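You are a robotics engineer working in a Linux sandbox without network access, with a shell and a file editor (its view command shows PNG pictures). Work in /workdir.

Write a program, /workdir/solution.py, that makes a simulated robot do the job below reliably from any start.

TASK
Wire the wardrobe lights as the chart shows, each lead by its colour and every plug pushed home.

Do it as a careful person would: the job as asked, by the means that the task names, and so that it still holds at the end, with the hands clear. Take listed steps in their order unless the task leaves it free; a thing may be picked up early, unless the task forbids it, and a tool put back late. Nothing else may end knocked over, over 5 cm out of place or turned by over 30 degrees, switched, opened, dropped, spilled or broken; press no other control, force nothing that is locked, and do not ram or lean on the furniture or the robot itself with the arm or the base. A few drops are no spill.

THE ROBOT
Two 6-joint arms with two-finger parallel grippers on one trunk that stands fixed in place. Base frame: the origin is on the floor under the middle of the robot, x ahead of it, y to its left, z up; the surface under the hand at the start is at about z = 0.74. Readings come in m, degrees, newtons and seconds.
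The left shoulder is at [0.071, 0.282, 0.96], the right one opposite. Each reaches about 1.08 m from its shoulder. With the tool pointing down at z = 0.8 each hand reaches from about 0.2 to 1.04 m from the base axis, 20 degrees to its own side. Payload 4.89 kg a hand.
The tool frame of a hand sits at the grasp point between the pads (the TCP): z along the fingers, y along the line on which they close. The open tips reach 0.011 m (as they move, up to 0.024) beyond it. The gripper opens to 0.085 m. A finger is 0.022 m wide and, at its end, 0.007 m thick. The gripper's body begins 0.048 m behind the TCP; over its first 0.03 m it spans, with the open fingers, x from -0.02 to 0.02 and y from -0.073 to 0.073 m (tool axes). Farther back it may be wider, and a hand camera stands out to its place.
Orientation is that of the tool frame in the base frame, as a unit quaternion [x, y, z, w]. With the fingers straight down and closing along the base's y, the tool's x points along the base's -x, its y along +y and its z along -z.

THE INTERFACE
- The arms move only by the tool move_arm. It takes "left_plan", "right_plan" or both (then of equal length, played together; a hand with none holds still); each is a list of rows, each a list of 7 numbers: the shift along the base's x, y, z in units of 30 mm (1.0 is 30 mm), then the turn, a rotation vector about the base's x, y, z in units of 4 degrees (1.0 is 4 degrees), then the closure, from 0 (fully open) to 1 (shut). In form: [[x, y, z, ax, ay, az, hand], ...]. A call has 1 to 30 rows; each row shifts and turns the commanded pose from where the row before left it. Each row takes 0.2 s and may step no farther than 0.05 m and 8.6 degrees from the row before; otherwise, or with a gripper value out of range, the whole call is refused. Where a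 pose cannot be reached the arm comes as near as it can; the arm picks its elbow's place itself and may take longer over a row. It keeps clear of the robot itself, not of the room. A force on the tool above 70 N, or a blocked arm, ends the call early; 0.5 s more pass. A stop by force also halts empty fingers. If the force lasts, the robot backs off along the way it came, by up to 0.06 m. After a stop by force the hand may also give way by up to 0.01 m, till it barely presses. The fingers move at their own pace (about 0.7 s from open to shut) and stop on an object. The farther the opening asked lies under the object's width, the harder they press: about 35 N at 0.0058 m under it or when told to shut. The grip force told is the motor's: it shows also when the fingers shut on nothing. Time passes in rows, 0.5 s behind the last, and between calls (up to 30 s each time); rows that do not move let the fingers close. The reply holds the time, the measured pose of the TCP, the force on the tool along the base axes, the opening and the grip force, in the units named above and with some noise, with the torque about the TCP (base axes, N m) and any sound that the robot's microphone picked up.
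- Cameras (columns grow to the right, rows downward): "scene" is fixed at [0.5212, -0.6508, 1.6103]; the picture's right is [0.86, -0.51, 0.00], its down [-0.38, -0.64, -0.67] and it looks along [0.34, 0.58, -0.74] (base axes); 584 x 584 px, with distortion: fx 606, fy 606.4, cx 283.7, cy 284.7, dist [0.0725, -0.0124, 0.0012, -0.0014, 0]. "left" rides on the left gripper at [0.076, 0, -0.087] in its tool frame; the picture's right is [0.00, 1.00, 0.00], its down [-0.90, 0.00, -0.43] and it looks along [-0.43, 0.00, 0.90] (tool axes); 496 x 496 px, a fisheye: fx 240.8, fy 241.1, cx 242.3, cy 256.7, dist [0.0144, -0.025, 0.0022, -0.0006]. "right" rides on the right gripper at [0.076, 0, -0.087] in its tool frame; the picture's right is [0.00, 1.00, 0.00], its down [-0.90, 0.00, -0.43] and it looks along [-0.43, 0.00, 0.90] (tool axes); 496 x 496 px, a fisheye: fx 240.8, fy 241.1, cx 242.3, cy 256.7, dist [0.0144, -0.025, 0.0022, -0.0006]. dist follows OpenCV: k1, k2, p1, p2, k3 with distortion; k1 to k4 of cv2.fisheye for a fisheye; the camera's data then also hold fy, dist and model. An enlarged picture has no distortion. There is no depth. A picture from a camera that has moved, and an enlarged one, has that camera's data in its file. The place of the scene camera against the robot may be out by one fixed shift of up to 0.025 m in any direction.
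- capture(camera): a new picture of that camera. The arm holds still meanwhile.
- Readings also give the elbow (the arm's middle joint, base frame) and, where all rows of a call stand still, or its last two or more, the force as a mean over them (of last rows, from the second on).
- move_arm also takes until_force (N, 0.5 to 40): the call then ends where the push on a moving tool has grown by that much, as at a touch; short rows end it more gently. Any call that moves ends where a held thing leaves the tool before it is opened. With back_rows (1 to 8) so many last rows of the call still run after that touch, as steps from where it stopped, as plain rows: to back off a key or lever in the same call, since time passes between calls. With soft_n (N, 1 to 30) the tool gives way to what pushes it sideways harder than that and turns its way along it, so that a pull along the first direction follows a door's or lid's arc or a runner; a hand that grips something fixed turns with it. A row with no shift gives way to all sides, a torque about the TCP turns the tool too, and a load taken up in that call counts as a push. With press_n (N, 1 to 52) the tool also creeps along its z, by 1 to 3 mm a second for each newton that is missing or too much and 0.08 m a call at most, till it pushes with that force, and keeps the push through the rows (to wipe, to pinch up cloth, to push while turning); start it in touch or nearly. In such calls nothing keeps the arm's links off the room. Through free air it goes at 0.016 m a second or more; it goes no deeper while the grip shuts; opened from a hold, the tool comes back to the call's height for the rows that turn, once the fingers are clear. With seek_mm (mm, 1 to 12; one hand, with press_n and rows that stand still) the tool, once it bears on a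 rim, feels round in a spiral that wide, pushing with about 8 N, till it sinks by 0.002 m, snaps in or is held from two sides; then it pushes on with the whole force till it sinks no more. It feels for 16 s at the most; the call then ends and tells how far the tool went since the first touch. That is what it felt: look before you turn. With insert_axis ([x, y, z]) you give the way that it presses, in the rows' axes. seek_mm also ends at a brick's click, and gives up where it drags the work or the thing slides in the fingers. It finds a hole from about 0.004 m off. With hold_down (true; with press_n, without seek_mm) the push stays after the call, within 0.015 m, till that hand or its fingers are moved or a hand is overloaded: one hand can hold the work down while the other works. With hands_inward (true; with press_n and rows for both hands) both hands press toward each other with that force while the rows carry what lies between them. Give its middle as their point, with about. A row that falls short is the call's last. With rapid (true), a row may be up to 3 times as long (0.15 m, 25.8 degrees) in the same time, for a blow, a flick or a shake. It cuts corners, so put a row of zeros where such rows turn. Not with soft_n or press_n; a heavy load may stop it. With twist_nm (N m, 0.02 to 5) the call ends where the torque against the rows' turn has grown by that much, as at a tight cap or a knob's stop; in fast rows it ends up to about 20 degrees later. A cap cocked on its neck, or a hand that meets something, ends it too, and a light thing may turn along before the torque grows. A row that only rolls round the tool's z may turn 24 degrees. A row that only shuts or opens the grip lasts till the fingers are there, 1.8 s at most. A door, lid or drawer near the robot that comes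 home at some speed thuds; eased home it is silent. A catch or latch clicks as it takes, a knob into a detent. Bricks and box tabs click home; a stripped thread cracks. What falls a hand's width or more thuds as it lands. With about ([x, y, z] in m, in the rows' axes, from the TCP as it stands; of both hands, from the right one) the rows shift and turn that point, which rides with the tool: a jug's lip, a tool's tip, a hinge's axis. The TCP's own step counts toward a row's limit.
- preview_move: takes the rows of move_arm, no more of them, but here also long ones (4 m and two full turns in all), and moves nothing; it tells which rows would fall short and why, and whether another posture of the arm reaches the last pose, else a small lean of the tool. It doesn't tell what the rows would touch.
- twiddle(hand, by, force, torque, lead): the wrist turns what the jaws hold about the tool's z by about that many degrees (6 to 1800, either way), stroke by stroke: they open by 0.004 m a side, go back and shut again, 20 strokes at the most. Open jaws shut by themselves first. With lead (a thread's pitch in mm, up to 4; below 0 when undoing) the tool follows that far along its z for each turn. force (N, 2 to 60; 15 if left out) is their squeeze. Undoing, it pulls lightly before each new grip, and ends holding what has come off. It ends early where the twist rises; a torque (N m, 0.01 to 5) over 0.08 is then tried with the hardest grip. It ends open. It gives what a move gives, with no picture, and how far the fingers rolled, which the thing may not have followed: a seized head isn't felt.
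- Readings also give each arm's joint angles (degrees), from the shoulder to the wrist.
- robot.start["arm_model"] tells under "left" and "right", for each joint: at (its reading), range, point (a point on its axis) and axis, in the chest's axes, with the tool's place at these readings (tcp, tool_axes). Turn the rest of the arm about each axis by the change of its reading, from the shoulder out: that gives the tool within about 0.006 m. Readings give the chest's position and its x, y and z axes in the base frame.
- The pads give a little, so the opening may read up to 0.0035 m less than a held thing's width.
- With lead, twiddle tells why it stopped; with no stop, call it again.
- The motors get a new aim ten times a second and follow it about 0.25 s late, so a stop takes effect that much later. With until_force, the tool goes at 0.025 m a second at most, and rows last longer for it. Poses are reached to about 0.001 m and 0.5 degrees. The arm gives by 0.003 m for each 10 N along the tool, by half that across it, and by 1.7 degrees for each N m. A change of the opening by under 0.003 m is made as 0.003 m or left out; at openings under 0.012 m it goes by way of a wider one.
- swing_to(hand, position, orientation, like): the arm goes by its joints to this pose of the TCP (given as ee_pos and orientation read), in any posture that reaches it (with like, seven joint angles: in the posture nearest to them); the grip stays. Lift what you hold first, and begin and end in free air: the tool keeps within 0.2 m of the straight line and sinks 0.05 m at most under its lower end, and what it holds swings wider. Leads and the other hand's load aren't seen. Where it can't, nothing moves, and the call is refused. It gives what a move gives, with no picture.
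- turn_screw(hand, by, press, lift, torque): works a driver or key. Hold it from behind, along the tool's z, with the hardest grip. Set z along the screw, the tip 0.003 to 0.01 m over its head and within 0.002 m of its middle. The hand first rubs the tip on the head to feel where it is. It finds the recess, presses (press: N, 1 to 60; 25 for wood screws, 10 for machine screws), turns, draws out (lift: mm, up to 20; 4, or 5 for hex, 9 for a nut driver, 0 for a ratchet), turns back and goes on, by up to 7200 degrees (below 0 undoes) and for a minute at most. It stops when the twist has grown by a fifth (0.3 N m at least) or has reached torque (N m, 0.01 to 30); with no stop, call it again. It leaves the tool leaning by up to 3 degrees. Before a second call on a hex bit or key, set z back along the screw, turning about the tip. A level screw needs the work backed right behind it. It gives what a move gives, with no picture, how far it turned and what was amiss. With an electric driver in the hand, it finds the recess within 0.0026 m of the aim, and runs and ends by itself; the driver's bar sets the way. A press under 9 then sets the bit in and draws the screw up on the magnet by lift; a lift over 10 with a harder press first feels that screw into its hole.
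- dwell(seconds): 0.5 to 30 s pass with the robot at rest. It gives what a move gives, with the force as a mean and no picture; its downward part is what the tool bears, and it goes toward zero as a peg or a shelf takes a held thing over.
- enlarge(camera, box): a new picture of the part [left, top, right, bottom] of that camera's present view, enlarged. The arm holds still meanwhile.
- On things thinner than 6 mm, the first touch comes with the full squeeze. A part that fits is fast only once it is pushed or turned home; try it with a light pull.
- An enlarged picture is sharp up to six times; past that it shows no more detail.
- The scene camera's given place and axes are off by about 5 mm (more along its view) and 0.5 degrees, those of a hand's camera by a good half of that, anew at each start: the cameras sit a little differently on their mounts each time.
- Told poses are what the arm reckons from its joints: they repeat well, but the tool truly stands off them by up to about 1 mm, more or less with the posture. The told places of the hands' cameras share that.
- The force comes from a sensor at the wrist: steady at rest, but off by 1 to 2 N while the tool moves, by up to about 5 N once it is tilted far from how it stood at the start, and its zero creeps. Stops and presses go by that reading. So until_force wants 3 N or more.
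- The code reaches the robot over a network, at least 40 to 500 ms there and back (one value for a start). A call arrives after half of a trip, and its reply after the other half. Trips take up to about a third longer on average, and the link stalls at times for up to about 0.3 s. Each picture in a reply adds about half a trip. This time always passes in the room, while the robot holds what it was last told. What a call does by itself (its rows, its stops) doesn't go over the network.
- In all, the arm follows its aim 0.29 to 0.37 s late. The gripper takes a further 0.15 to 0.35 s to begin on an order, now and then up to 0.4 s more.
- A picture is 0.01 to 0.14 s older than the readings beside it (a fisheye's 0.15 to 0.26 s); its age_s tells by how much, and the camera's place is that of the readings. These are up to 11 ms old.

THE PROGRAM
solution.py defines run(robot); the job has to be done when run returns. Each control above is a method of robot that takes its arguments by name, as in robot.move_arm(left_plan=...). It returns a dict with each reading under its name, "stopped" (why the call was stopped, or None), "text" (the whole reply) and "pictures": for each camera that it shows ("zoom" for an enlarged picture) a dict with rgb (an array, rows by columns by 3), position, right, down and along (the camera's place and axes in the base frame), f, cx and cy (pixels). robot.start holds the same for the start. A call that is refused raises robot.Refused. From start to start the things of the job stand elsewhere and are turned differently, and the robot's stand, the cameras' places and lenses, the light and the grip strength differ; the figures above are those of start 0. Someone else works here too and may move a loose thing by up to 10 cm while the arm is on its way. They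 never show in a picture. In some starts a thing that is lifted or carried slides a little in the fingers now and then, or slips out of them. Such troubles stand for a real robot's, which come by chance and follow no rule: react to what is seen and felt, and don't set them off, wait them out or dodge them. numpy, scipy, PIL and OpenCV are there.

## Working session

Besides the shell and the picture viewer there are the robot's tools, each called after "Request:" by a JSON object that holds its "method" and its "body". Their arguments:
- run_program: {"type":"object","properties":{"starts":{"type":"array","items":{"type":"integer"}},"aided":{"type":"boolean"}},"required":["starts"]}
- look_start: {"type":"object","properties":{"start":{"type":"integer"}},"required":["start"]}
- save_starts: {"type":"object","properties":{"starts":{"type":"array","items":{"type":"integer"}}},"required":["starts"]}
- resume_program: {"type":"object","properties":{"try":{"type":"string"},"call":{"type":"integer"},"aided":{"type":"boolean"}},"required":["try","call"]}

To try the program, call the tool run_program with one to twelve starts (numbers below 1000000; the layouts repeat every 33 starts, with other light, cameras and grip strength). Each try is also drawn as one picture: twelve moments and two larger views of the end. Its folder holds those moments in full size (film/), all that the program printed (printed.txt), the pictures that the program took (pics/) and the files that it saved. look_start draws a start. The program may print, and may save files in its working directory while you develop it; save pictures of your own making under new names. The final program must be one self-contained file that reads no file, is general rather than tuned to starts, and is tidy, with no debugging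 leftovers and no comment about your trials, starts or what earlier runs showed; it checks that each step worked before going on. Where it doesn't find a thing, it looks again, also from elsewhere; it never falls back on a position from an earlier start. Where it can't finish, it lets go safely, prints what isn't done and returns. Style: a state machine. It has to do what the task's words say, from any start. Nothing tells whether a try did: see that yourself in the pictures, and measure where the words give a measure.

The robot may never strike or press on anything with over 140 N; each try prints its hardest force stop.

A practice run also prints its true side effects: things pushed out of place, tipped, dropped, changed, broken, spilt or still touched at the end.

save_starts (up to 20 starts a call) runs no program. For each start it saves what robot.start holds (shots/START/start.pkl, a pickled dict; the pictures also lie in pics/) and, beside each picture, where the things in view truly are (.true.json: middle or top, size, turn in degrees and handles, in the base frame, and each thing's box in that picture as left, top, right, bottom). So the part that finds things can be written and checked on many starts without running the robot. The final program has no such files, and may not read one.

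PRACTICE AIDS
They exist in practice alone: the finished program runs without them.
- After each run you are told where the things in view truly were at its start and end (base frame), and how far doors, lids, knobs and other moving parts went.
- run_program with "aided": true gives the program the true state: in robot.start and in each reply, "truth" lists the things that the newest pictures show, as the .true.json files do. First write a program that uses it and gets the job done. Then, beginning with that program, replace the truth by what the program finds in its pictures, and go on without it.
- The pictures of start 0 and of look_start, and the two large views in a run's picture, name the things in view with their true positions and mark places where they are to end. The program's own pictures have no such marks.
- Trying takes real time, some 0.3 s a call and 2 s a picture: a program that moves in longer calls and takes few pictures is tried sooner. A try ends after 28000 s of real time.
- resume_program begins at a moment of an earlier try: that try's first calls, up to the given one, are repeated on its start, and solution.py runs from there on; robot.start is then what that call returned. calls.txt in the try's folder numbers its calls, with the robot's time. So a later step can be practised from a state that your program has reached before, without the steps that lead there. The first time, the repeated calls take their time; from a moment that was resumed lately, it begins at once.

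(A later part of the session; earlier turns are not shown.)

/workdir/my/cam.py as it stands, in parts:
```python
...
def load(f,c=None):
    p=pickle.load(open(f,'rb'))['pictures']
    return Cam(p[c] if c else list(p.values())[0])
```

View /workdir/my/end_1036.png

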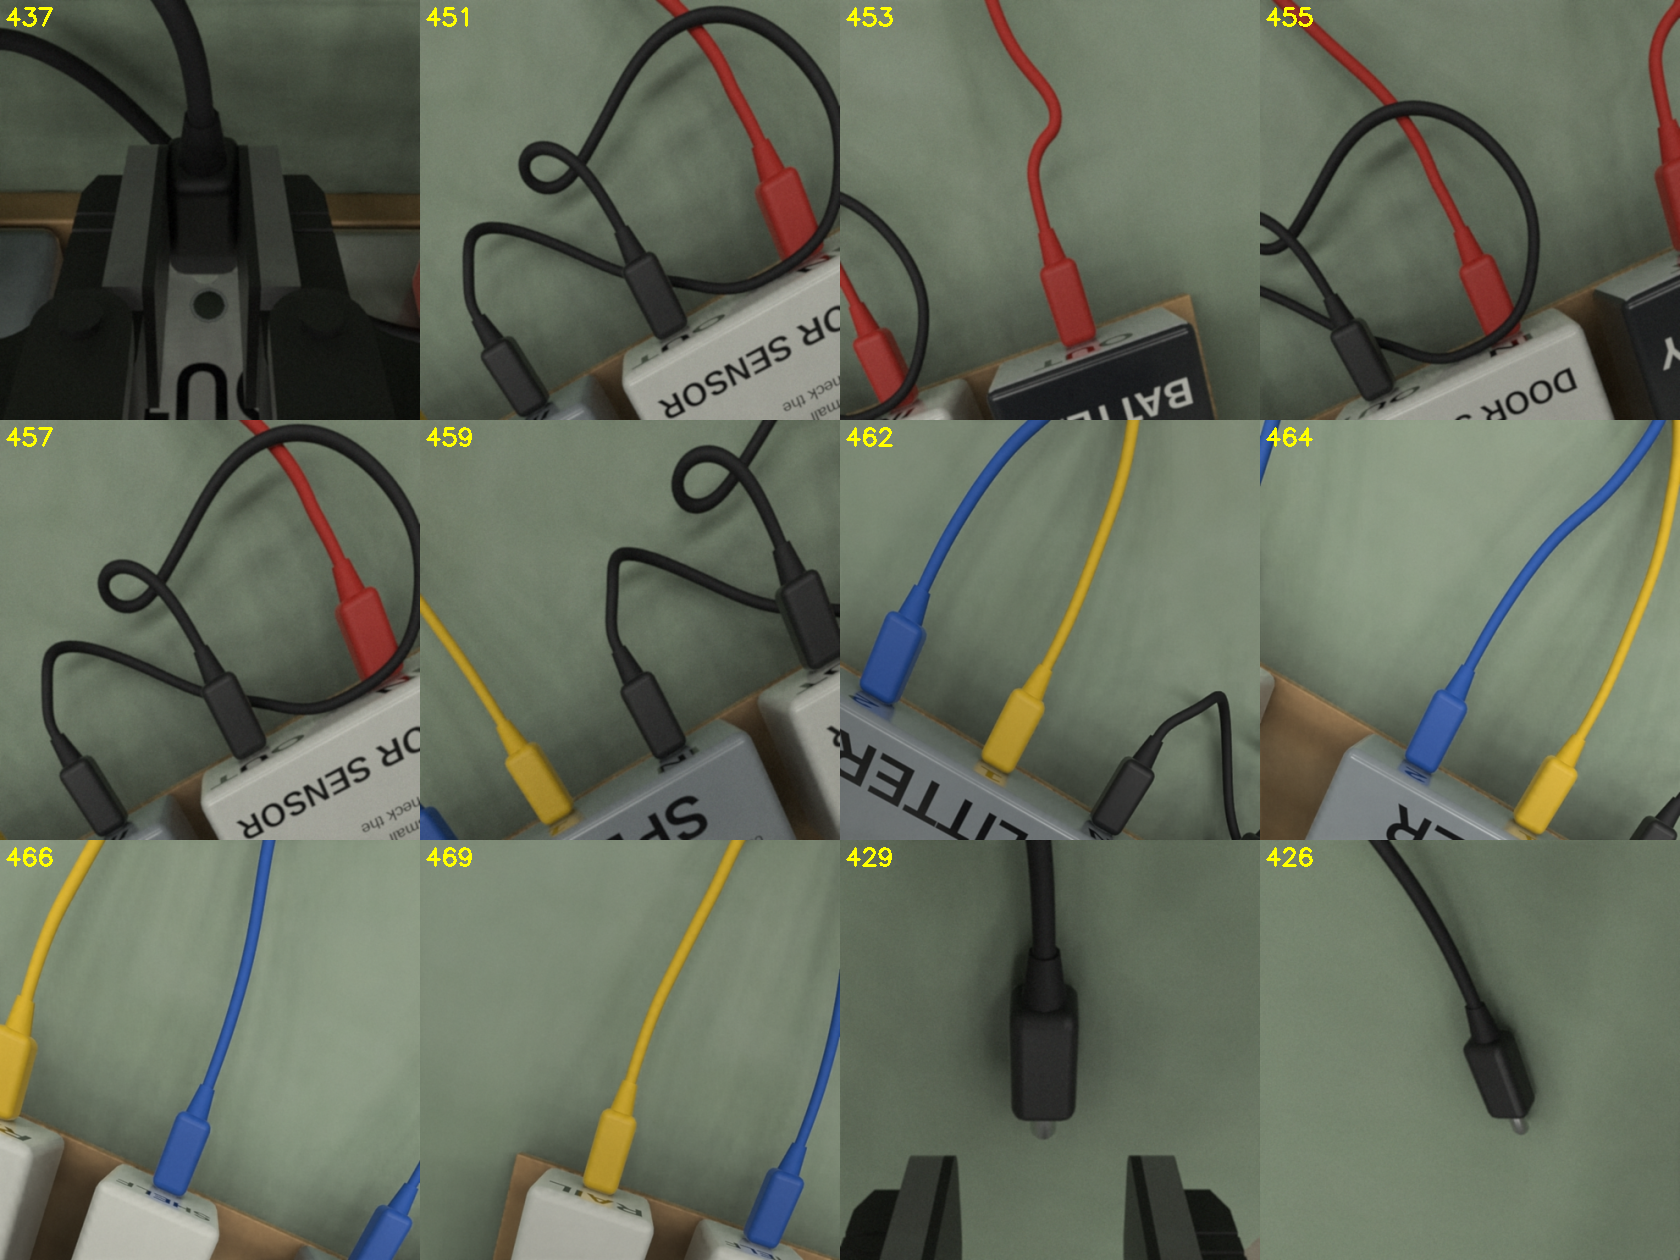

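View /workdir/my/end_1055.png

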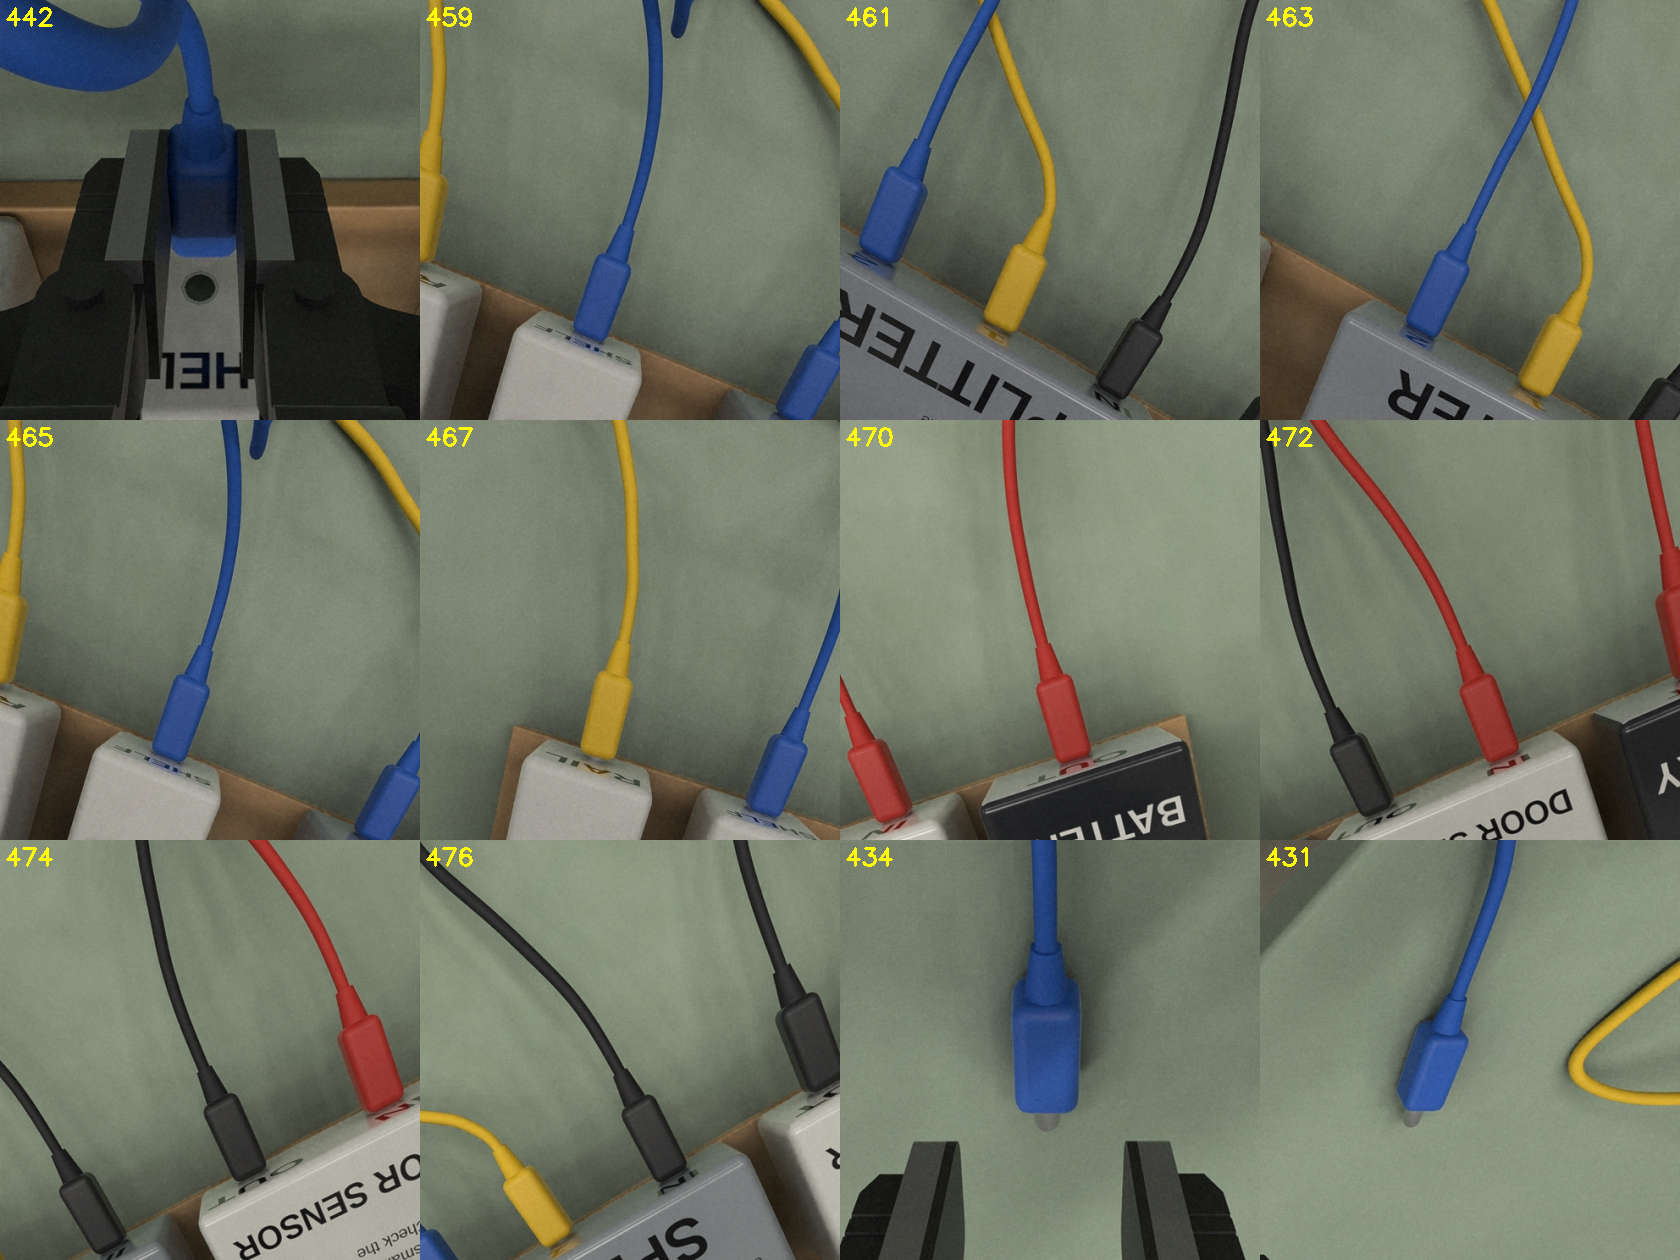

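```bash
cd /workdir && cat my/build.sh my/devlog.py my/lg.sh my/dev.py my/hook32.py 2>/dev/null | head -220; ls runs; ls runs/019_start1055/pics/*.png | xargs -n1 basename | tr '\n' ' '; cat runs/019_start1055/pics/467_zoom.json
```

```text
#!/bin/bash
cd /workdir
if [ "$1" = final ]; then cat src/[a-e]_*.py > solution.py; else cat src/[a-e]_*.py my/devlog.py > solution.py; fi
python3 -c "import ast;ast.parse(open('/workdir/solution.py').read())" && (python3 -m pyflakes solution.py 2>/dev/null; wc -l solution.py)


# ---- development log (not part of the program)
import pickle as _pk
np.set_printoptions(precision=1,suppress=True,linewidth=200)
_L=open('log.txt','w');_S={'state':'','n':0,'job':None,'clock':0,'truth':None,'calls':0}
def _log(*a): print(*a,file=_L,flush=True)
def _plugs(tr,colour=None):
    if not tr: return []
    th=tr['things'] if isinstance(tr,dict) else tr
    return [t for t in th if 'plug' in t['name'] and (colour is None or t['name'].startswith(colour))]
class _Rob:
    def __init__(s,r): s.r=r;s.start=r.start;s.Refused=r.Refused
    def __getattr__(s,n):
        f=getattr(s.r,n)
        def g(**k):
            rep=f(**k);_S['calls']+=1;_S['clock']=rep.get('clock',_S['clock'])
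            if n in('capture','enlarge'): _S['truth']=rep.get('truth')
            if rep.get('stopped'): _log('    STOP',rep['stopped'][:90],s.r and rep.get(_S['job'].arm.hand+'_wrist_force'))
            h=[l for l in rep['text'].splitlines() if l.startswith('heard') and 'snap' not in l or 'short' in l or 'reach' in l]
            if h: _log('    TEXT',h)
            return rep
        return g
_look=Arm.look
def _logged(self,box=None):
    v=_look(self,box);_S['pose']=(self.tcp,self.axes);_S['n']+=1;j=_S['job']
    d=dict(v.__dict__);d['rgb']=v.rgb.astype(np.uint8);d['hand']=self.hand;d['mount_error']=self.mount_error;d['table']=self.table
    d['truth']=_S['truth'];d['board']=j.board and (j.board.origin,j.board.yaw);d['colour']=j.colour;d['socket']=j.socket;d['seated']=set(j.seated)
    d['held']=(j.held_at,j.held_lean)
    _pk.dump(d,open(f"v{_S['n']:03d}_{_S['state']}.pkl",'wb'));v.n=_S['n'];_log('    view',v.n)
    if _S['state']=='insert' and _S['truth']:
        c=self.tcp+self.axes@j.held_at;T=_plugs(_S['truth'],j.colour)
        if T:
            t=min(T,key=lambda t:np.linalg.norm(t['centre']-c));_log('    INHAND true-est',(t['centre']-c)*1000,t['yaw']+90,t['tilt'])
    return v
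Arm.look=_logged
def _wrapstate(name):
    f=getattr(Wiring,name)
    def g(self):
        _S['state']=name;_S['job']=self
        if name!='choose': _log(f"{name} {self.colour} s{self.socket} try{self.tries[self.colour] if self.socket is not None else ''} t={_S['clock']:.0f} call={_S['calls']}")
        r=f(self)
        if name=='calibrate': _log('    board',self.board.origin*1000,round(self.board.yaw,2),[a.mount_error*1000 for a in self.arms.values()],self.order)
        if name=='search': _log('    spotted',[np.r_[self.board.to_board(p[:3])[:2]*1000,p[3]] for p in self.spotted])
        if name in('grasp','carry'): _log('    w',self.arm.opening,'at',self.board.to_board(self.arm.tcp)*1000,round(self.arm.yaw),round(self.arm.lean),self.arm.force)
        return r
    setattr(Wiring,name,g)
for _s in State:
    if _s is not State.DONE: _wrapstate(_s.name.lower())
_fit=fit_plug
_settle=settle_plug
def settle_plug(*a):
    _S['quiet']=1;p,sh=_settle(*a);_S['quiet']=0;_say(2,p,sh);return p,sh
_pc=Wiring.pinch_cord
def _pc2(self,*a):
    r=_pc(self,*a);_log('    pinch',r and np.array([r[0]*1000,r[1]]),self.arm.opening,self.board.to_board(self.arm.tcp)*1000);return r
Wiring.pinch_cord=_pc2
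def fit_plug(ss,pose,spread,resting=False):
    p,sh=_fit(ss,pose,spread,resting)
    if not _S.get('quiet'): _say(1,p,sh)
    return p,sh
def _say(n,p,sh):
    j=_S['job'];T=_plugs(_S['truth'],j.colour);e=''
    if T:
        t=min(T,key=lambda t:np.linalg.norm(t['centre']-p[:3]));e=f"err {(p[:3]-t['centre'])*1000} {wrap(p[3]-t['yaw']-90):.0f} tilt {t['tilt']}"
    _log('    fit',n,j.board.to_board(p[:3])*1000,p[3:],round(sh,2),e)
_fs=find_socket
def find_socket(view,board,expected,reach):
    m=_fs(view,board,expected,reach)
    if _S['state']=='insert': _log('    mouth',None if m is None else (m-expected)*1000)
    return m
_push=Wiring.push;_nudge=Arm.nudge
def _n2(self,shift):
    r=_nudge(self,shift);j=_S['job']
    if _S.get('trace') is not None:
        tip=j.board.to_board(self.tcp+self.axes@j.held_at)[0]+PLUG_TIP
        _S['trace'].append(f"{tip*1000:.1f}:{(_S['f0']-self.force)[0]:.0f}"+('!' if self.heard else ''))
    return r
Arm.nudge=_n2
def _p2(self,*a):
    T=_plugs(_S['truth'],self.colour) if _S['state']=='insert' else []
    if T:
        c=_S['pose'][0]+_S['pose'][1]@self.held_at;t=min(T,key=lambda t:np.linalg.norm(t['centre']-c));_log('    AFTER true-est',(t['centre']-c)*1000)
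    _S['trace']=[];_S['f0']=self.arm.force;r=_push(self,*a);_log('    push',r[0] or r[1],' '.join(_S['trace']),self.arm.force-_S['f0']);_S['trace']=None;return r
Wiring.push=_p2
_run=run
def run(robot): _run(_Rob(robot))

import time as _t
_run2=run
def run(robot):
    t=_t.time();_run2(robot);_log('real',round(_t.time()-t),'clock',_S['clock'])
#!/bin/bash
# lg.sh run pattern : log from the first line matching the pattern
awk -v p="$2" 'f||$0~p{f=1;print}' /workdir/runs/$1/log.txt | awk '/^    view/{printf " v%s",$2;next}{printf "\n%s",$0}' | sed 's/stopped in row//; s/the force on the tool changed by as much as was asked.*; the[a-z ]*/F/; s/  */ /g' | cut -c1-${4:-170} | head -${3:-70}
import pickle,glob,time,sys,os,json
import numpy as np
np.set_printoptions(precision=2,suppress=True,linewidth=170)
exec(''.join(open(f).read() for f in sorted(glob.glob('/workdir/src/[a-e]_*.py'))))
def lv(f):
    d=pickle.load(open(f,'rb'));v=View.__new__(View);v.__dict__.update(d);v.rgb=v.rgb.astype(np.float32);return v
def setm(v,m):
    v.eye=v.eye+v.axes@(m-v.mount_error);v.mount_error=m;return v
def bgr(im): return np.ascontiguousarray(np.clip(im,0,255).astype(np.uint8)[...,::-1])
def sheet(ims,c,out='/workdir/my/v.png'):
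    H=max(i.shape[0] for i in ims);W=max(i.shape[1] for i in ims);o=[]
    for i in ims:
        a=np.zeros((H,W,3),np.uint8);a[:i.shape[0],:i.shape[1]]=i;o.append(a)
    while len(o)%c:o.append(o[0]*0)
    cv2.imwrite(out,np.vstack([np.hstack(o[i:i+c]) for i in range(0,len(o),c)]))
def sg(v,near=None):
    b=Board(*v.board)
    boxes=[((-0.045, SOCKET_Y[k] - 0.009, SOCKET_Z - 0.009), (0.0, SOCKET_Y[k] + 0.009, SOCKET_Z + 0.009)) for k in v.seated]
    if near is None: near=v.tcp+v.axes[:,2]*0.08
    return Sighting(v,v.table,v.colour,b,b.boxes+boxes,near)
def tplug(v,near=None):
    th=v.truth['things'] if isinstance(v.truth,dict) else v.truth
    T=[t for t in th if 'plug' in t['name'] and t['name'].startswith(v.colour)]
    t=min(T,key=lambda t:np.linalg.norm(v.project(np.array(t['centre']))-248) if near is None else np.linalg.norm(t['centre']-near))
    return np.array([*t['centre'],t['yaw']+90,t['tilt']-90,0.])
def draw(v,poses,half=110,S=2,img=None):
    im=bgr(255*(v.rgb/255)**0.7 if img is None else np.dstack([img]*3)*255);im=cv2.resize(im,None,fx=S,fy=S,interpolation=cv2.INTER_CUBIC)
    for p,c in zip(poses,[(255,0,255),(255,255,255),(0,255,255)]):
        for u in v.project(place_plug(p,plug_outline(v,p)[0])): cv2.circle(im,tuple(((u+.5)*S-.5).round().astype(int)),1,c,-1)
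    c=np.clip(v.project(poses[0][:3]),half,496-half).astype(int)*S
    return im[c[1]-half*S:c[1]+half*S,c[0]-half*S:c[0]+half*S]

_r3=run
def run(robot):
    class R(_Rob): pass
    r=_Rob(robot);st=dict(robot.start);r.start=st
    st['arm_model']={'left': {'point': [[0.06, 0.42, 0.0], [0.0709, 0.2824, 0.0], [0.0709, 0.2824, 0.0], [0.2184, 0.4256, 0.3944], [0.5966, 0.4556, 0.2956], [0.6066, 0.329, 0.2956], [0.7063, 0.3369, 0.1956]]}, 'right': {'point': [[0.06, -0.42, 0.0], [0.0672, -0.2822, 0.0], [0.0672, -0.2822, 0.0], [0.2111, -0.4209, 0.3973], [0.5868, -0.4406, 0.2873], [0.5935, -0.3138, 0.2873], [0.6934, -0.3191, 0.1873]]}}
    st['chest position']=[0.0002, 0.0, 0.9599]
    lens=dict(f=240.8,cx=242.3,cy=256.7,rgb=np.zeros((496,496,3)))
    st['pictures']=dict(left=lens,right=lens)
    j=Wiring(r);_S['job']=j;j.board=Board(np.array([0.7603299222606443, 0.0020940641571936002, 0.7396865528310179]),-0.2715225507934306)
    j.chart='red red black black yellow blue blue yellow'.split();j.order=['yellow'];j.hands=dict(yellow='right',blue='right',red='left',black='left')
    j.arm=j.arms['right'];j.arm.mount_error=np.array([-0.0008654849513969108, 0.0019467495295940672, 0.0008315328533598321]);j.arm.table=np.array([129.53125, 135.0546875, 109.796875]);j.arm.closure=1-0.026/0.085
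    j.seated=set(range(7));j.socket=7;j.colour='yellow';j.allowed_gap={k:0.003 for k in range(7)};j.allowed_gap[7]=-np.inf
    j.held_at=np.zeros(3);state=State.CONFIRM
    while state not in(State.DONE,State.REVIEW): state=getattr(j,state.name.lower())()
    _log('real',0,j.seated)
003_start0
004_start0
005_start0
006_start0
007_start1
007_start13
007_start14
007_start16
007_start20
007_start24
007_start6
007_start8
008_start0
009_start16
009_start20
009_start24
009_start3
009_start6
009_start8
010_start16
010_start2
010_start20
010_start24
010_start3
010_start8
011_start1
011_start10
011_start12
011_start13
011_start14
011_start2
011_start20
011_start22
011_start23
011_start28
011_start29
011_start32
012_start32
013_start32
014_start0
014_start11
014_start15
014_start16
014_start29
014_start32
014_start4
014_start5
014_start6
014_start7
014_start8
014_start9
015_start36
015_start50
015_start51
015_start52
015_start53
015_start54
015_start57
015_start58
015_start59
015_start60
015_start63
015_start64
016_start37
016_start41
016_start46
016_start47
016_start50
016_start56
016_start62
016_start65
016_start83
016_start85
016_start86
016_start98
017_start1001
017_start1002
017_start1003
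017_start1004
017_start1005
017_start1006
017_start1007
017_start1008
017_start1009
017_start1010
017_start1011
017_start1012
018_start1013
018_start1014
018_start1015
018_start1016
018_start1017
018_start1018
018_start1019
018_start1020
018_start1021
018_start1022
018_start1023
018_start1024
019_start1025
019_start1026
019_start1027
019_start1028
019_start1029
019_start1030
019_start1031
019_start1032
019_start1033
019_start1036
019_start1037
019_start1055
000_left.png 000_right.png 000_scene.png 002_left.png 004_right.png 008_zoom.png 011_zoom.png 013_zoom.png 017_zoom.png 020_zoom.png 022_zoom.png 025_zoom.png 031_left.png 034_zoom.png 036_zoom.png 040_zoom.png 050_zoom.png 071_zoom.png 073_left.png 076_zoom.png 078_zoom.png 082_zoom.png 091_zoom.png 111_zoom.png 116_right.png 119_zoom.png 131_right.png 134_zoom.png 136_zoom.png 139_zoom.png 148_zoom.png 164_zoom.png 167_right.png 169_zoom.png 171_zoom.png 174_zoom.png 183_zoom.png 200_zoom.png 202_right.png 204_zoom.png 207_zoom.png 219_right.png 221_zoom.png 224_zoom.png 235_right.png 237_zoom.png 241_zoom.png 250_right.png 253_zoom.png 256_left.png 259_zoom.png 270_left.png 272_zoom.png 274_zoom.png 277_zoom.png 285_zoom.png 301_zoom.png 303_left.png 305_zoom.png 307_zoom.png 311_zoom.png 318_zoom.png 334_zoom.png 337_right.png 340_zoom.png 343_zoom.png 352_right.png 354_zoom.png 357_zoom.png 361_right.png 363_zoom.png 366_zoom.png 377_right.png 379_zoom.png 382_zoom.png 393_right.png 395_right.png 397_zoom.png 399_zoom.png 402_zoom.png 410_zoom.png 425_zoom.png 427_right.png 429_zoom.png 431_zoom.png 434_zoom.png 442_zoom.png 459_zoom.png 461_zoom.png 463_zoom.png 465_zoom.png 467_zoom.png 470_zoom.png 472_zoom.png 474_zoom.png 476_zoom.png {"position": [0.7255, -0.2149, 0.9784], "right": [-0.2934, 0.9559, -0.0006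], "down": [0.8629, 0.2652, 0.4303], "along": [0.4115, 0.1258, -0.9027], "f": 653.2, "cx": 249.1, "cy": 604.4, "age_s": 0.198}
```

```bash
cd /workdir && sed -n 1,200p src/a_base.py; sed -n 1,200p src/d_arm.py
```

```text
"""Wire the wardrobe lights: read the chart, then plug each lead in, end by end.

Lengths are in metres and angles in degrees. A hand's attitude is (yaw, lean): at (0, 0) the
fingers point down and the hand's camera is on the robot's side; lean tips the fingers ahead.
"""
from dataclasses import dataclass
from enum import Enum, auto
from itertools import product

import cv2
import numpy as np
from scipy.optimize import least_squares
from scipy.spatial.transform import Rotation

HANDS = ("left", "right")
SIDE = {"left": 1.0, "right": -1.0}
COLOURS = ("red", "black", "yellow", "blue")
UP = np.array([0.0, 0.0, 1.0])
TABLE_Z = 0.74
TRAVEL_Z = TABLE_Z + 0.11

# A plug, measured along its axis from its middle.
PLUG_HALF = 0.0065
BODY_FRONT, BODY_REAR, BODY_ROUNDING = 0.014, -0.012, 0.0023
PLUG_TIP, PLUG_TAIL = 0.024, -0.024
CORD_RADIUS = 0.00225
CORD_LENGTH = 0.40

# The board, in its own frame: x into the devices from their faces, y to the left, z from the table.
SOCKET_Y = np.array([0.203, 0.1328, 0.0829, 0.025, -0.022, -0.069, -0.152, -0.217])
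SOCKET_Z = 0.030
SOCKET_RADIUS = 0.003
BOARD_PARTS = (
    ("wood", (0.0, -0.250, 0.0), (0.140, 0.250, 0.008)),
    ("wood", (0.0, -0.250, 0.0), (0.330, -0.124, 0.008)),
    ("white", (0.0, -0.238, 0.0), (0.300, -0.194, 0.061)),
    ("white", (0.0, -0.174, 0.0), (0.180, -0.130, 0.061)),
    ("grey", (0.0, -0.092, 0.0), (0.060, 0.048, 0.058)),
    ("white", (0.0, 0.060, 0.0), (0.060, 0.156, 0.062)),
    ("dark", (0.0, 0.166, 0.0), (0.110, 0.236, 0.060)),
)
CHART_ROOM = ((0.25, -0.15, 0.0), (0.55, 0.345, 0.29))
CHART_DRAWING = ((0.25, -0.15, 0.05), (0.55, 0.345, 0.24))

# The gripper and the arm.
FULL_OPENING = 0.085
FINGER_TIP, PAD_HALF = 0.024, 0.011
CAMERA_PLACE = np.array([0.076, 0.0, -0.087])
CAMERA_AXES = np.array([[0.0, 1.0, 0.0], [-0.903, 0.0, -0.43], [-0.43, 0.0, 0.903]])
WRIST_BACK, WRIST_LINK, WRIST_ASIDE, ARM_LENGTH = 0.242, 0.0997, 0.1333, 0.817


# ---------------------------------------------------------------- geometry

def turn(axis, degrees):
    return Rotation.from_euler(axis, degrees, degrees=True).as_matrix()


def attitude(yaw, lean):
    """The tool's axes, as columns, for a yaw and a lean."""
    return turn("z", yaw) @ turn("y", -lean) @ np.diag([-1.0, 1.0, -1.0])


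def heading(yaw):
    angle = np.radians(yaw)
    return np.stack([np.cos(angle), np.sin(angle), np.zeros_like(angle)], -1)


def bearing(vector):
    return np.degrees(np.arctan2(vector[1], vector[0]))


def wrap(degrees):
    return (degrees + 180.0) % 360.0 - 180.0


def ramp(value, low, high):
    """0 at low, 1 at high and linear between them."""
    return np.clip((value - low) / (high - low), 0.0, 1.0)


def shaded(eye, points, boxes, margin):
    """Which points have one of the axis-aligned boxes between them and the eye."""
    ray = np.asarray(points - eye, np.float32)
    inverse = 1.0 / np.where(np.abs(ray) < 1e-9, np.float32(1e-9), ray)
    hit = np.zeros(ray.shape[:-1], bool)
    for low, high in boxes:
        enter, leave = 0.0, 1.0
        for k in range(3):
            a = np.float32(low[k] - margin - eye[k]) * inverse[..., k]
            b = np.float32(high[k] + margin - eye[k]) * inverse[..., k]
            enter, leave = np.maximum(enter, np.minimum(a, b)), np.minimum(leave, np.maximum(a, b))
        hit |= enter < leave
    return hit


def box_distance(points, boxes):
    """Each point's distance from the nearest of the boxes; below 0 inside one."""
    nearest = np.full(points.shape[:-1], np.inf)
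    for low, high in boxes:
        gap = np.maximum(np.subtract(low, points), np.subtract(points, high))
        distance = np.linalg.norm(np.maximum(gap, 0), axis=-1) + np.minimum(gap.max(-1), 0)
        nearest = np.minimum(nearest, distance)
    return nearest


def finger_tip(opening):
    """How far the finger tips stand beyond the TCP at this opening."""
    return FINGER_TIP - 0.057 * (1 - np.sqrt(1 - ((opening / 2 - 0.0058) / 0.0585) ** 2))


def gripper_boxes(opening):
    """The gripper's outline in the tool frame, without its camera."""
    inner, tip = opening / 2, finger_tip(opening)
    finger = (
        (0.011, inner, inner + 0.007, tip - 0.038, tip),
        (0.011, inner, inner + 0.013, tip - 0.046, tip - 0.006),
        (0.015, inner - 0.002, inner + 0.034, tip - 0.062, tip - 0.042),
        (0.020, 0.5 * inner, max(inner + 0.036, 0.056), tip - 0.082, tip - 0.060),
    )
    boxes = [((-0.020, -0.073, -0.100), (0.020, 0.073, -0.050)),
             ((-0.056, -0.038, -0.200), (0.038, 0.038, -0.086))]
    for x, near, far, back, front in finger:
        boxes += [((-x, near, back), (x, far, front)), ((-x, -far, back), (x, -near, front))]
    return boxes


def gripper_points(opening):
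    """Points all over the gripper and its camera, in the tool frame."""
    points = []
    for low, high in gripper_boxes(opening) + [((0.064, -0.014, -0.118), (0.096, 0.014, -0.088))]:
        ticks = [np.linspace(a, b, int((b - a) / 0.016) + 2) for a, b in zip(low, high)]
        points.append(np.stack(np.meshgrid(*ticks), -1).reshape(-1, 3))
    return np.concatenate(points)


# ---------------------------------------------------------------- pictures

class View:
    """A hand camera's picture with its camera model and the hand's pose at that moment."""

    def __init__(self, picture, tcp, axes, opening, mount_error):
        self.rgb = np.asarray(picture["rgb"], np.float32)
        self.tcp, self.axes, self.opening = tcp, axes, opening
        self.eye = np.asarray(picture["position"], float) + axes @ mount_error
        u, _, v = np.linalg.svd(np.array([picture["right"], picture["down"], picture["along"]]))
        self.frame = u @ v
        self.focal = np.array([picture["f"], picture.get("fy", picture["f"])])
        self.centre = np.array([picture["cx"], picture["cy"]])
        self.fisheye = picture["dist"] if picture.get("model") == "fisheye" else None

    def project(self, points):
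        q = (np.asarray(points) - self.eye) @ self.frame.T
        if self.fisheye is None:
            flat = q[..., :2] / np.maximum(q[..., 2:], 1e-6)
        else:
            radius = np.linalg.norm(q[..., :2], axis=-1, keepdims=True) + 1e-12
            angle = np.minimum(np.arctan2(radius, q[..., 2:]), 1.3)
            bend = sum(k * angle ** (2 * i + 2) for i, k in enumerate(self.fisheye))
            flat = q[..., :2] / radius * angle * (1 + bend)
        return flat * self.focal + self.centre

    def scale(self, points):
        """About how many pixels a metre spans at these points."""
        return self.focal[0] / np.linalg.norm(np.asarray(points) - self.eye, axis=-1)

    def sample(self, points, image=None):
        """The picture's values, or those of an image like it, at a 2-D array of 3-D points."""
        return sample(self.rgb if image is None else image, self.project(points))

    def sees(self, points, margin=0.003):
        """Which points are in the picture and not behind the gripper."""
        pixels, size = self.project(points), np.array(self.rgb.shape[1::-1])
        inside = ((pixels > 2) & (pixels < size - 3)).all(-1)
        if self.fisheye is not None:
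            inside &= np.linalg.norm(pixels - size / 2, axis=-1) < 0.51 * size[0]
        eye, points = (self.eye - self.tcp) @ self.axes, (points - self.tcp) @ self.axes
        return inside & ~shaded(eye, points, gripper_boxes(self.opening), margin)


def sample(image, pixels):
    pixels = np.asarray(pixels, np.float32)
    return cv2.remap(image, pixels[..., 0], pixels[..., 1], cv2.INTER_LINEAR,
                     borderMode=cv2.BORDER_REPLICATE)


def blur(image, sigma):
    return cv2.GaussianBlur(np.asarray(image, np.float32), (0, 0), sigma)


def disc(radius):
    size = 2 * int(round(radius)) + 1
    return cv2.getStructuringElement(cv2.MORPH_ELLIPSE, (size, size))


class Grid:
    """A map's cells over the table: rows run along x and columns along y."""

    def __init__(self, low, high, cell):
        self.low = np.array(low[:2], float)
# ---------------------------------------------------------------- the arms

STILL = (np.zeros(3), np.zeros(3))


class Arm:
    """One arm with its gripper and its camera."""

    def __init__(self, robot, hand):
        self.robot, self.hand, self.side = robot, hand, SIDE[hand]
        self.shoulder = np.add(robot.start["arm_model"][hand]["point"][0], robot.start["chest position"])
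        self.mount_error, self.table = np.zeros(3), None
        self.closure, self.yaw = 0.0, 0.0
        self.note(robot.start)

    def note(self, reply):
        """Keep this arm's readings from a reply."""
        self.tcp = np.array(reply[f"{self.hand}_ee_pos"])
        self.axes = Rotation.from_quat(reply[f"{self.hand}_orientation"]).as_matrix()
        self.yaw = self.wrist_yaw(self.tcp, bearing(self.axes[:, 1]) - 90)
        self.lean = np.degrees(np.arctan2(-self.axes[2, 0], -self.axes[2, 2]))
        self.opening = reply[f"{self.hand}_grip_width"]
        self.force = np.array(reply[f"{self.hand}_wrist_force"])
        self.stopped = reply["stopped"]
        self.heard = " ".join(line for line in reply["text"].splitlines() if line.startswith("heard"))

    def wrist_yaw(self, tcp, yaw):
        """The yaw, give or take full turns, that lies within the wrist's range at this place."""
        middle = bearing(tcp - self.shoulder)
        return middle + wrap(yaw - middle)

    def reaches(self, tcp, yaw, lean):
        fingers = attitude(yaw, lean)[:, 2]
        wrist = tcp - WRIST_BACK * fingers - self.shoulder
        pointing = np.array([fingers @ heading(bearing(wrist)), fingers[2]])
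        link = WRIST_LINK * pointing[::-1] * [-1, 1] / np.linalg.norm(pointing)
        out = np.sqrt(max(wrist[:2] @ wrist[:2] - WRIST_ASIDE ** 2, 0.0))
        stretch = np.hypot(out - link[0], wrist[2] - link[1])
        return 0.25 < stretch < ARM_LENGTH - 0.012 and abs(wrap(yaw - bearing(wrist))) < 155

    def play(self, steps, **options):
        """Run (shift, turn) steps as rows, in as many calls as they take; True unless stopped."""
        rows = [[*map(float, np.divide(shift, 0.03)), *map(float, np.divide(spin, 4.0)), self.closure]
                for shift, spin in steps]
        for first in range(0, len(rows), 30):
            self.note(self.robot.move_arm(**{f"{self.hand}_plan": rows[first:first + 30]}, **options))
            if self.stopped:
                return False
        return True

    def go(self, *targets, yaw=None, lean=None, step=0.04, **options):
        """Go straight from target to target, turning evenly on the way; True on arrival."""
        yaw = self.yaw if yaw is None else self.wrist_yaw(targets[-1], yaw)
        lean = self.lean if lean is None else lean
        corners = np.array([self.tcp, *targets])
        lengths = np.linalg.norm(np.diff(corners, axis=0), axis=1) + 1e-6
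        sweep = np.hypot(yaw - self.yaw, lean - self.lean)
        steps, axes, done = [], self.axes, 0.0
        for shift, length in zip(np.diff(corners, axis=0), lengths):
            count = int(max(length / step, sweep * length / lengths.sum() / 7)) + 1
            for _ in range(count):
                done += length / count / lengths.sum()
                aim = attitude(self.yaw + done * (yaw - self.yaw), self.lean + done * (lean - self.lean))
                spin = Rotation.from_matrix(aim @ axes.T).as_rotvec(degrees=True)
                spin *= min(1.0, 8.5 / (np.linalg.norm(spin) + 1e-9))
                steps.append((shift / count, spin))
                axes = Rotation.from_rotvec(spin, degrees=True).as_matrix() @ axes
        return self.play(steps + [STILL] * 2, **options) and np.linalg.norm(self.tcp - targets[-1]) < 0.004

    def travel(self, target, yaw, lean):
        """Go to a pose by a way that leads over everything on the board."""
        if self.tcp[2] < TRAVEL_Z - 0.005:
            self.go(raised(self.tcp, TRAVEL_Z))
        over = raised(target, TRAVEL_Z)
        return self.go(over, yaw=yaw, lean=lean) and (over[2] == target[2] or self.go(target, step=0.02))

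    def nudge(self, shift):
        """Shift the commanded pose, whatever load the tool is under."""
        count = int(np.linalg.norm(shift) / 0.0021) + 1
        return self.play([(np.asarray(shift) / count, np.zeros(3))] * count + [STILL] * 2)

    def set_opening(self, opening):
        closure = float(np.clip(1 - opening / FULL_OPENING, 0, 1))
        if closure != self.closure:
            self.closure = closure
            self.play([STILL])

    def look(self, box=None):
        """The hand camera's whole picture, or a box of it enlarged."""
        if box is None:
            picture = self.robot.capture(camera=self.hand)["pictures"][self.hand]
        else:
            picture = self.robot.enlarge(camera=self.hand, box=[int(edge) for edge in box])["pictures"]["zoom"]
        return View(picture, self.tcp, self.axes, self.opening, self.mount_error)

    def look_at(self, point, radius):
        """An enlarged picture of what lies within the radius of a point."""
        lens = self.robot.start["pictures"][self.hand]
        ray = CAMERA_AXES @ ((point - self.tcp) @ self.axes - CAMERA_PLACE)
        aside, size = np.hypot(*ray[:2]) + 1e-9, np.array(lens["rgb"].shape[1::-1])
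        middle = [lens["cx"], lens["cy"]] + lens["f"] * np.arctan2(aside, ray[2]) * ray[:2] / aside
        half = int(np.clip(lens["f"] * radius / np.linalg.norm(ray), 45, 125))
        middle = np.clip(middle, half, size - half).round()
        return self.look([*(middle - half), *(middle + half)])


def raised(point, z):
    return np.array([point[0], point[1], max(point[2], z)])
```

```bash
cd /workdir && python3 - <<'E'
import cv2,numpy as np,json
def crop(run,n,P,label):
    j=json.load(open(f'runs/{run}/pics/{n}_zoom.json')); im=cv2.imread(f'runs/{run}/pics/{n}_zoom.png')
    R=np.array([j['right'],j['down'],j['along']]); e=np.array(j['position'])
    xs=np.linspace(0.015,-0.045,600); ys=np.linspace(0.02,-0.02,400)
    G=np.stack(np.meshgrid(xs,ys,indexing='ij'),-1); Q=np.concatenate([G,np.zeros((600,400,1))],-1)+P
    q=(Q-e)@R.T; u=q[...,:2]/q[...,2:]*j['f']+[j['cx'],j['cy']]
    o=cv2.remap(im,u[...,0].astype('f'),u[...,1].astype('f'),cv2.INTER_CUBIC)
    cv2.putText(o,label,(5,585),0,0.7,(255,255,255),2); return o
z=0.7765
ims=[crop('019_start1055','200',[0.76,-0.215,z],'1055 RAIL after push'),crop('019_start1055','467',[0.76,-0.215,z],'1055 RAIL at end'),
     crop('019_start1055','465',[0.76,-0.15,z],'1055 SHELF at end'),crop('019_start1036','469',[0.71,-0.215,z],'1036 RAIL at end')]
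ims2=[crop('019_start1055','164',[0.76,-0.02,z],'1055 split1 after push'),crop('019_start1055','461',[0.76,-0.02,z],'1055 split1 at end'),
     crop('019_start1055','463',[0.76,-0.067,z],'1055 split2 at end'),crop('019_start1036','462',[0.71,-0.02,z],'1036 split1 at end')]
cv2.imwrite('my/gap_1055.png',np.vstack([np.hstack(ims),np.hstack(ims2)]))
E
sed -n 150,185p runs/019_start1055/calls.txt | tr '\n' ';'
```

```text
150 313.1 s enlarge;151 315.0 s move_arm;152 316.4 s move_arm;153 317.8 s move_arm;154 319.2 s move_arm;155 320.6 s move_arm;156 322.1 s move_arm;157 323.5 s move_arm;158 324.9 s move_arm;159 326.3 s move_arm;160 327.8 s move_arm;161 329.4 s move_arm;162 331.4 s move_arm;163 333.2 s move_arm;164 335.1 s move_arm;165 337.1 s move_arm;166 337.2 s enlarge;167 339.8 s move_arm;168 340.0 s capture;169 342.7 s move_arm;170 342.9 s enlarge;171 346.5 s move_arm;172 348.3 s move_arm;173 348.4 s enlarge;174 350.0 s move_arm;175 352.9 s move_arm;176 354.3 s move_arm;177 357.1 s move_arm;178 369.0 s move_arm;179 371.7 s move_arm;180 373.1 s move_arm;181 375.3 s move_arm;182 377.9 s move_arm;183 378.1 s capture;184 380.9 s move_arm;185 381.0 s enlarge;
```

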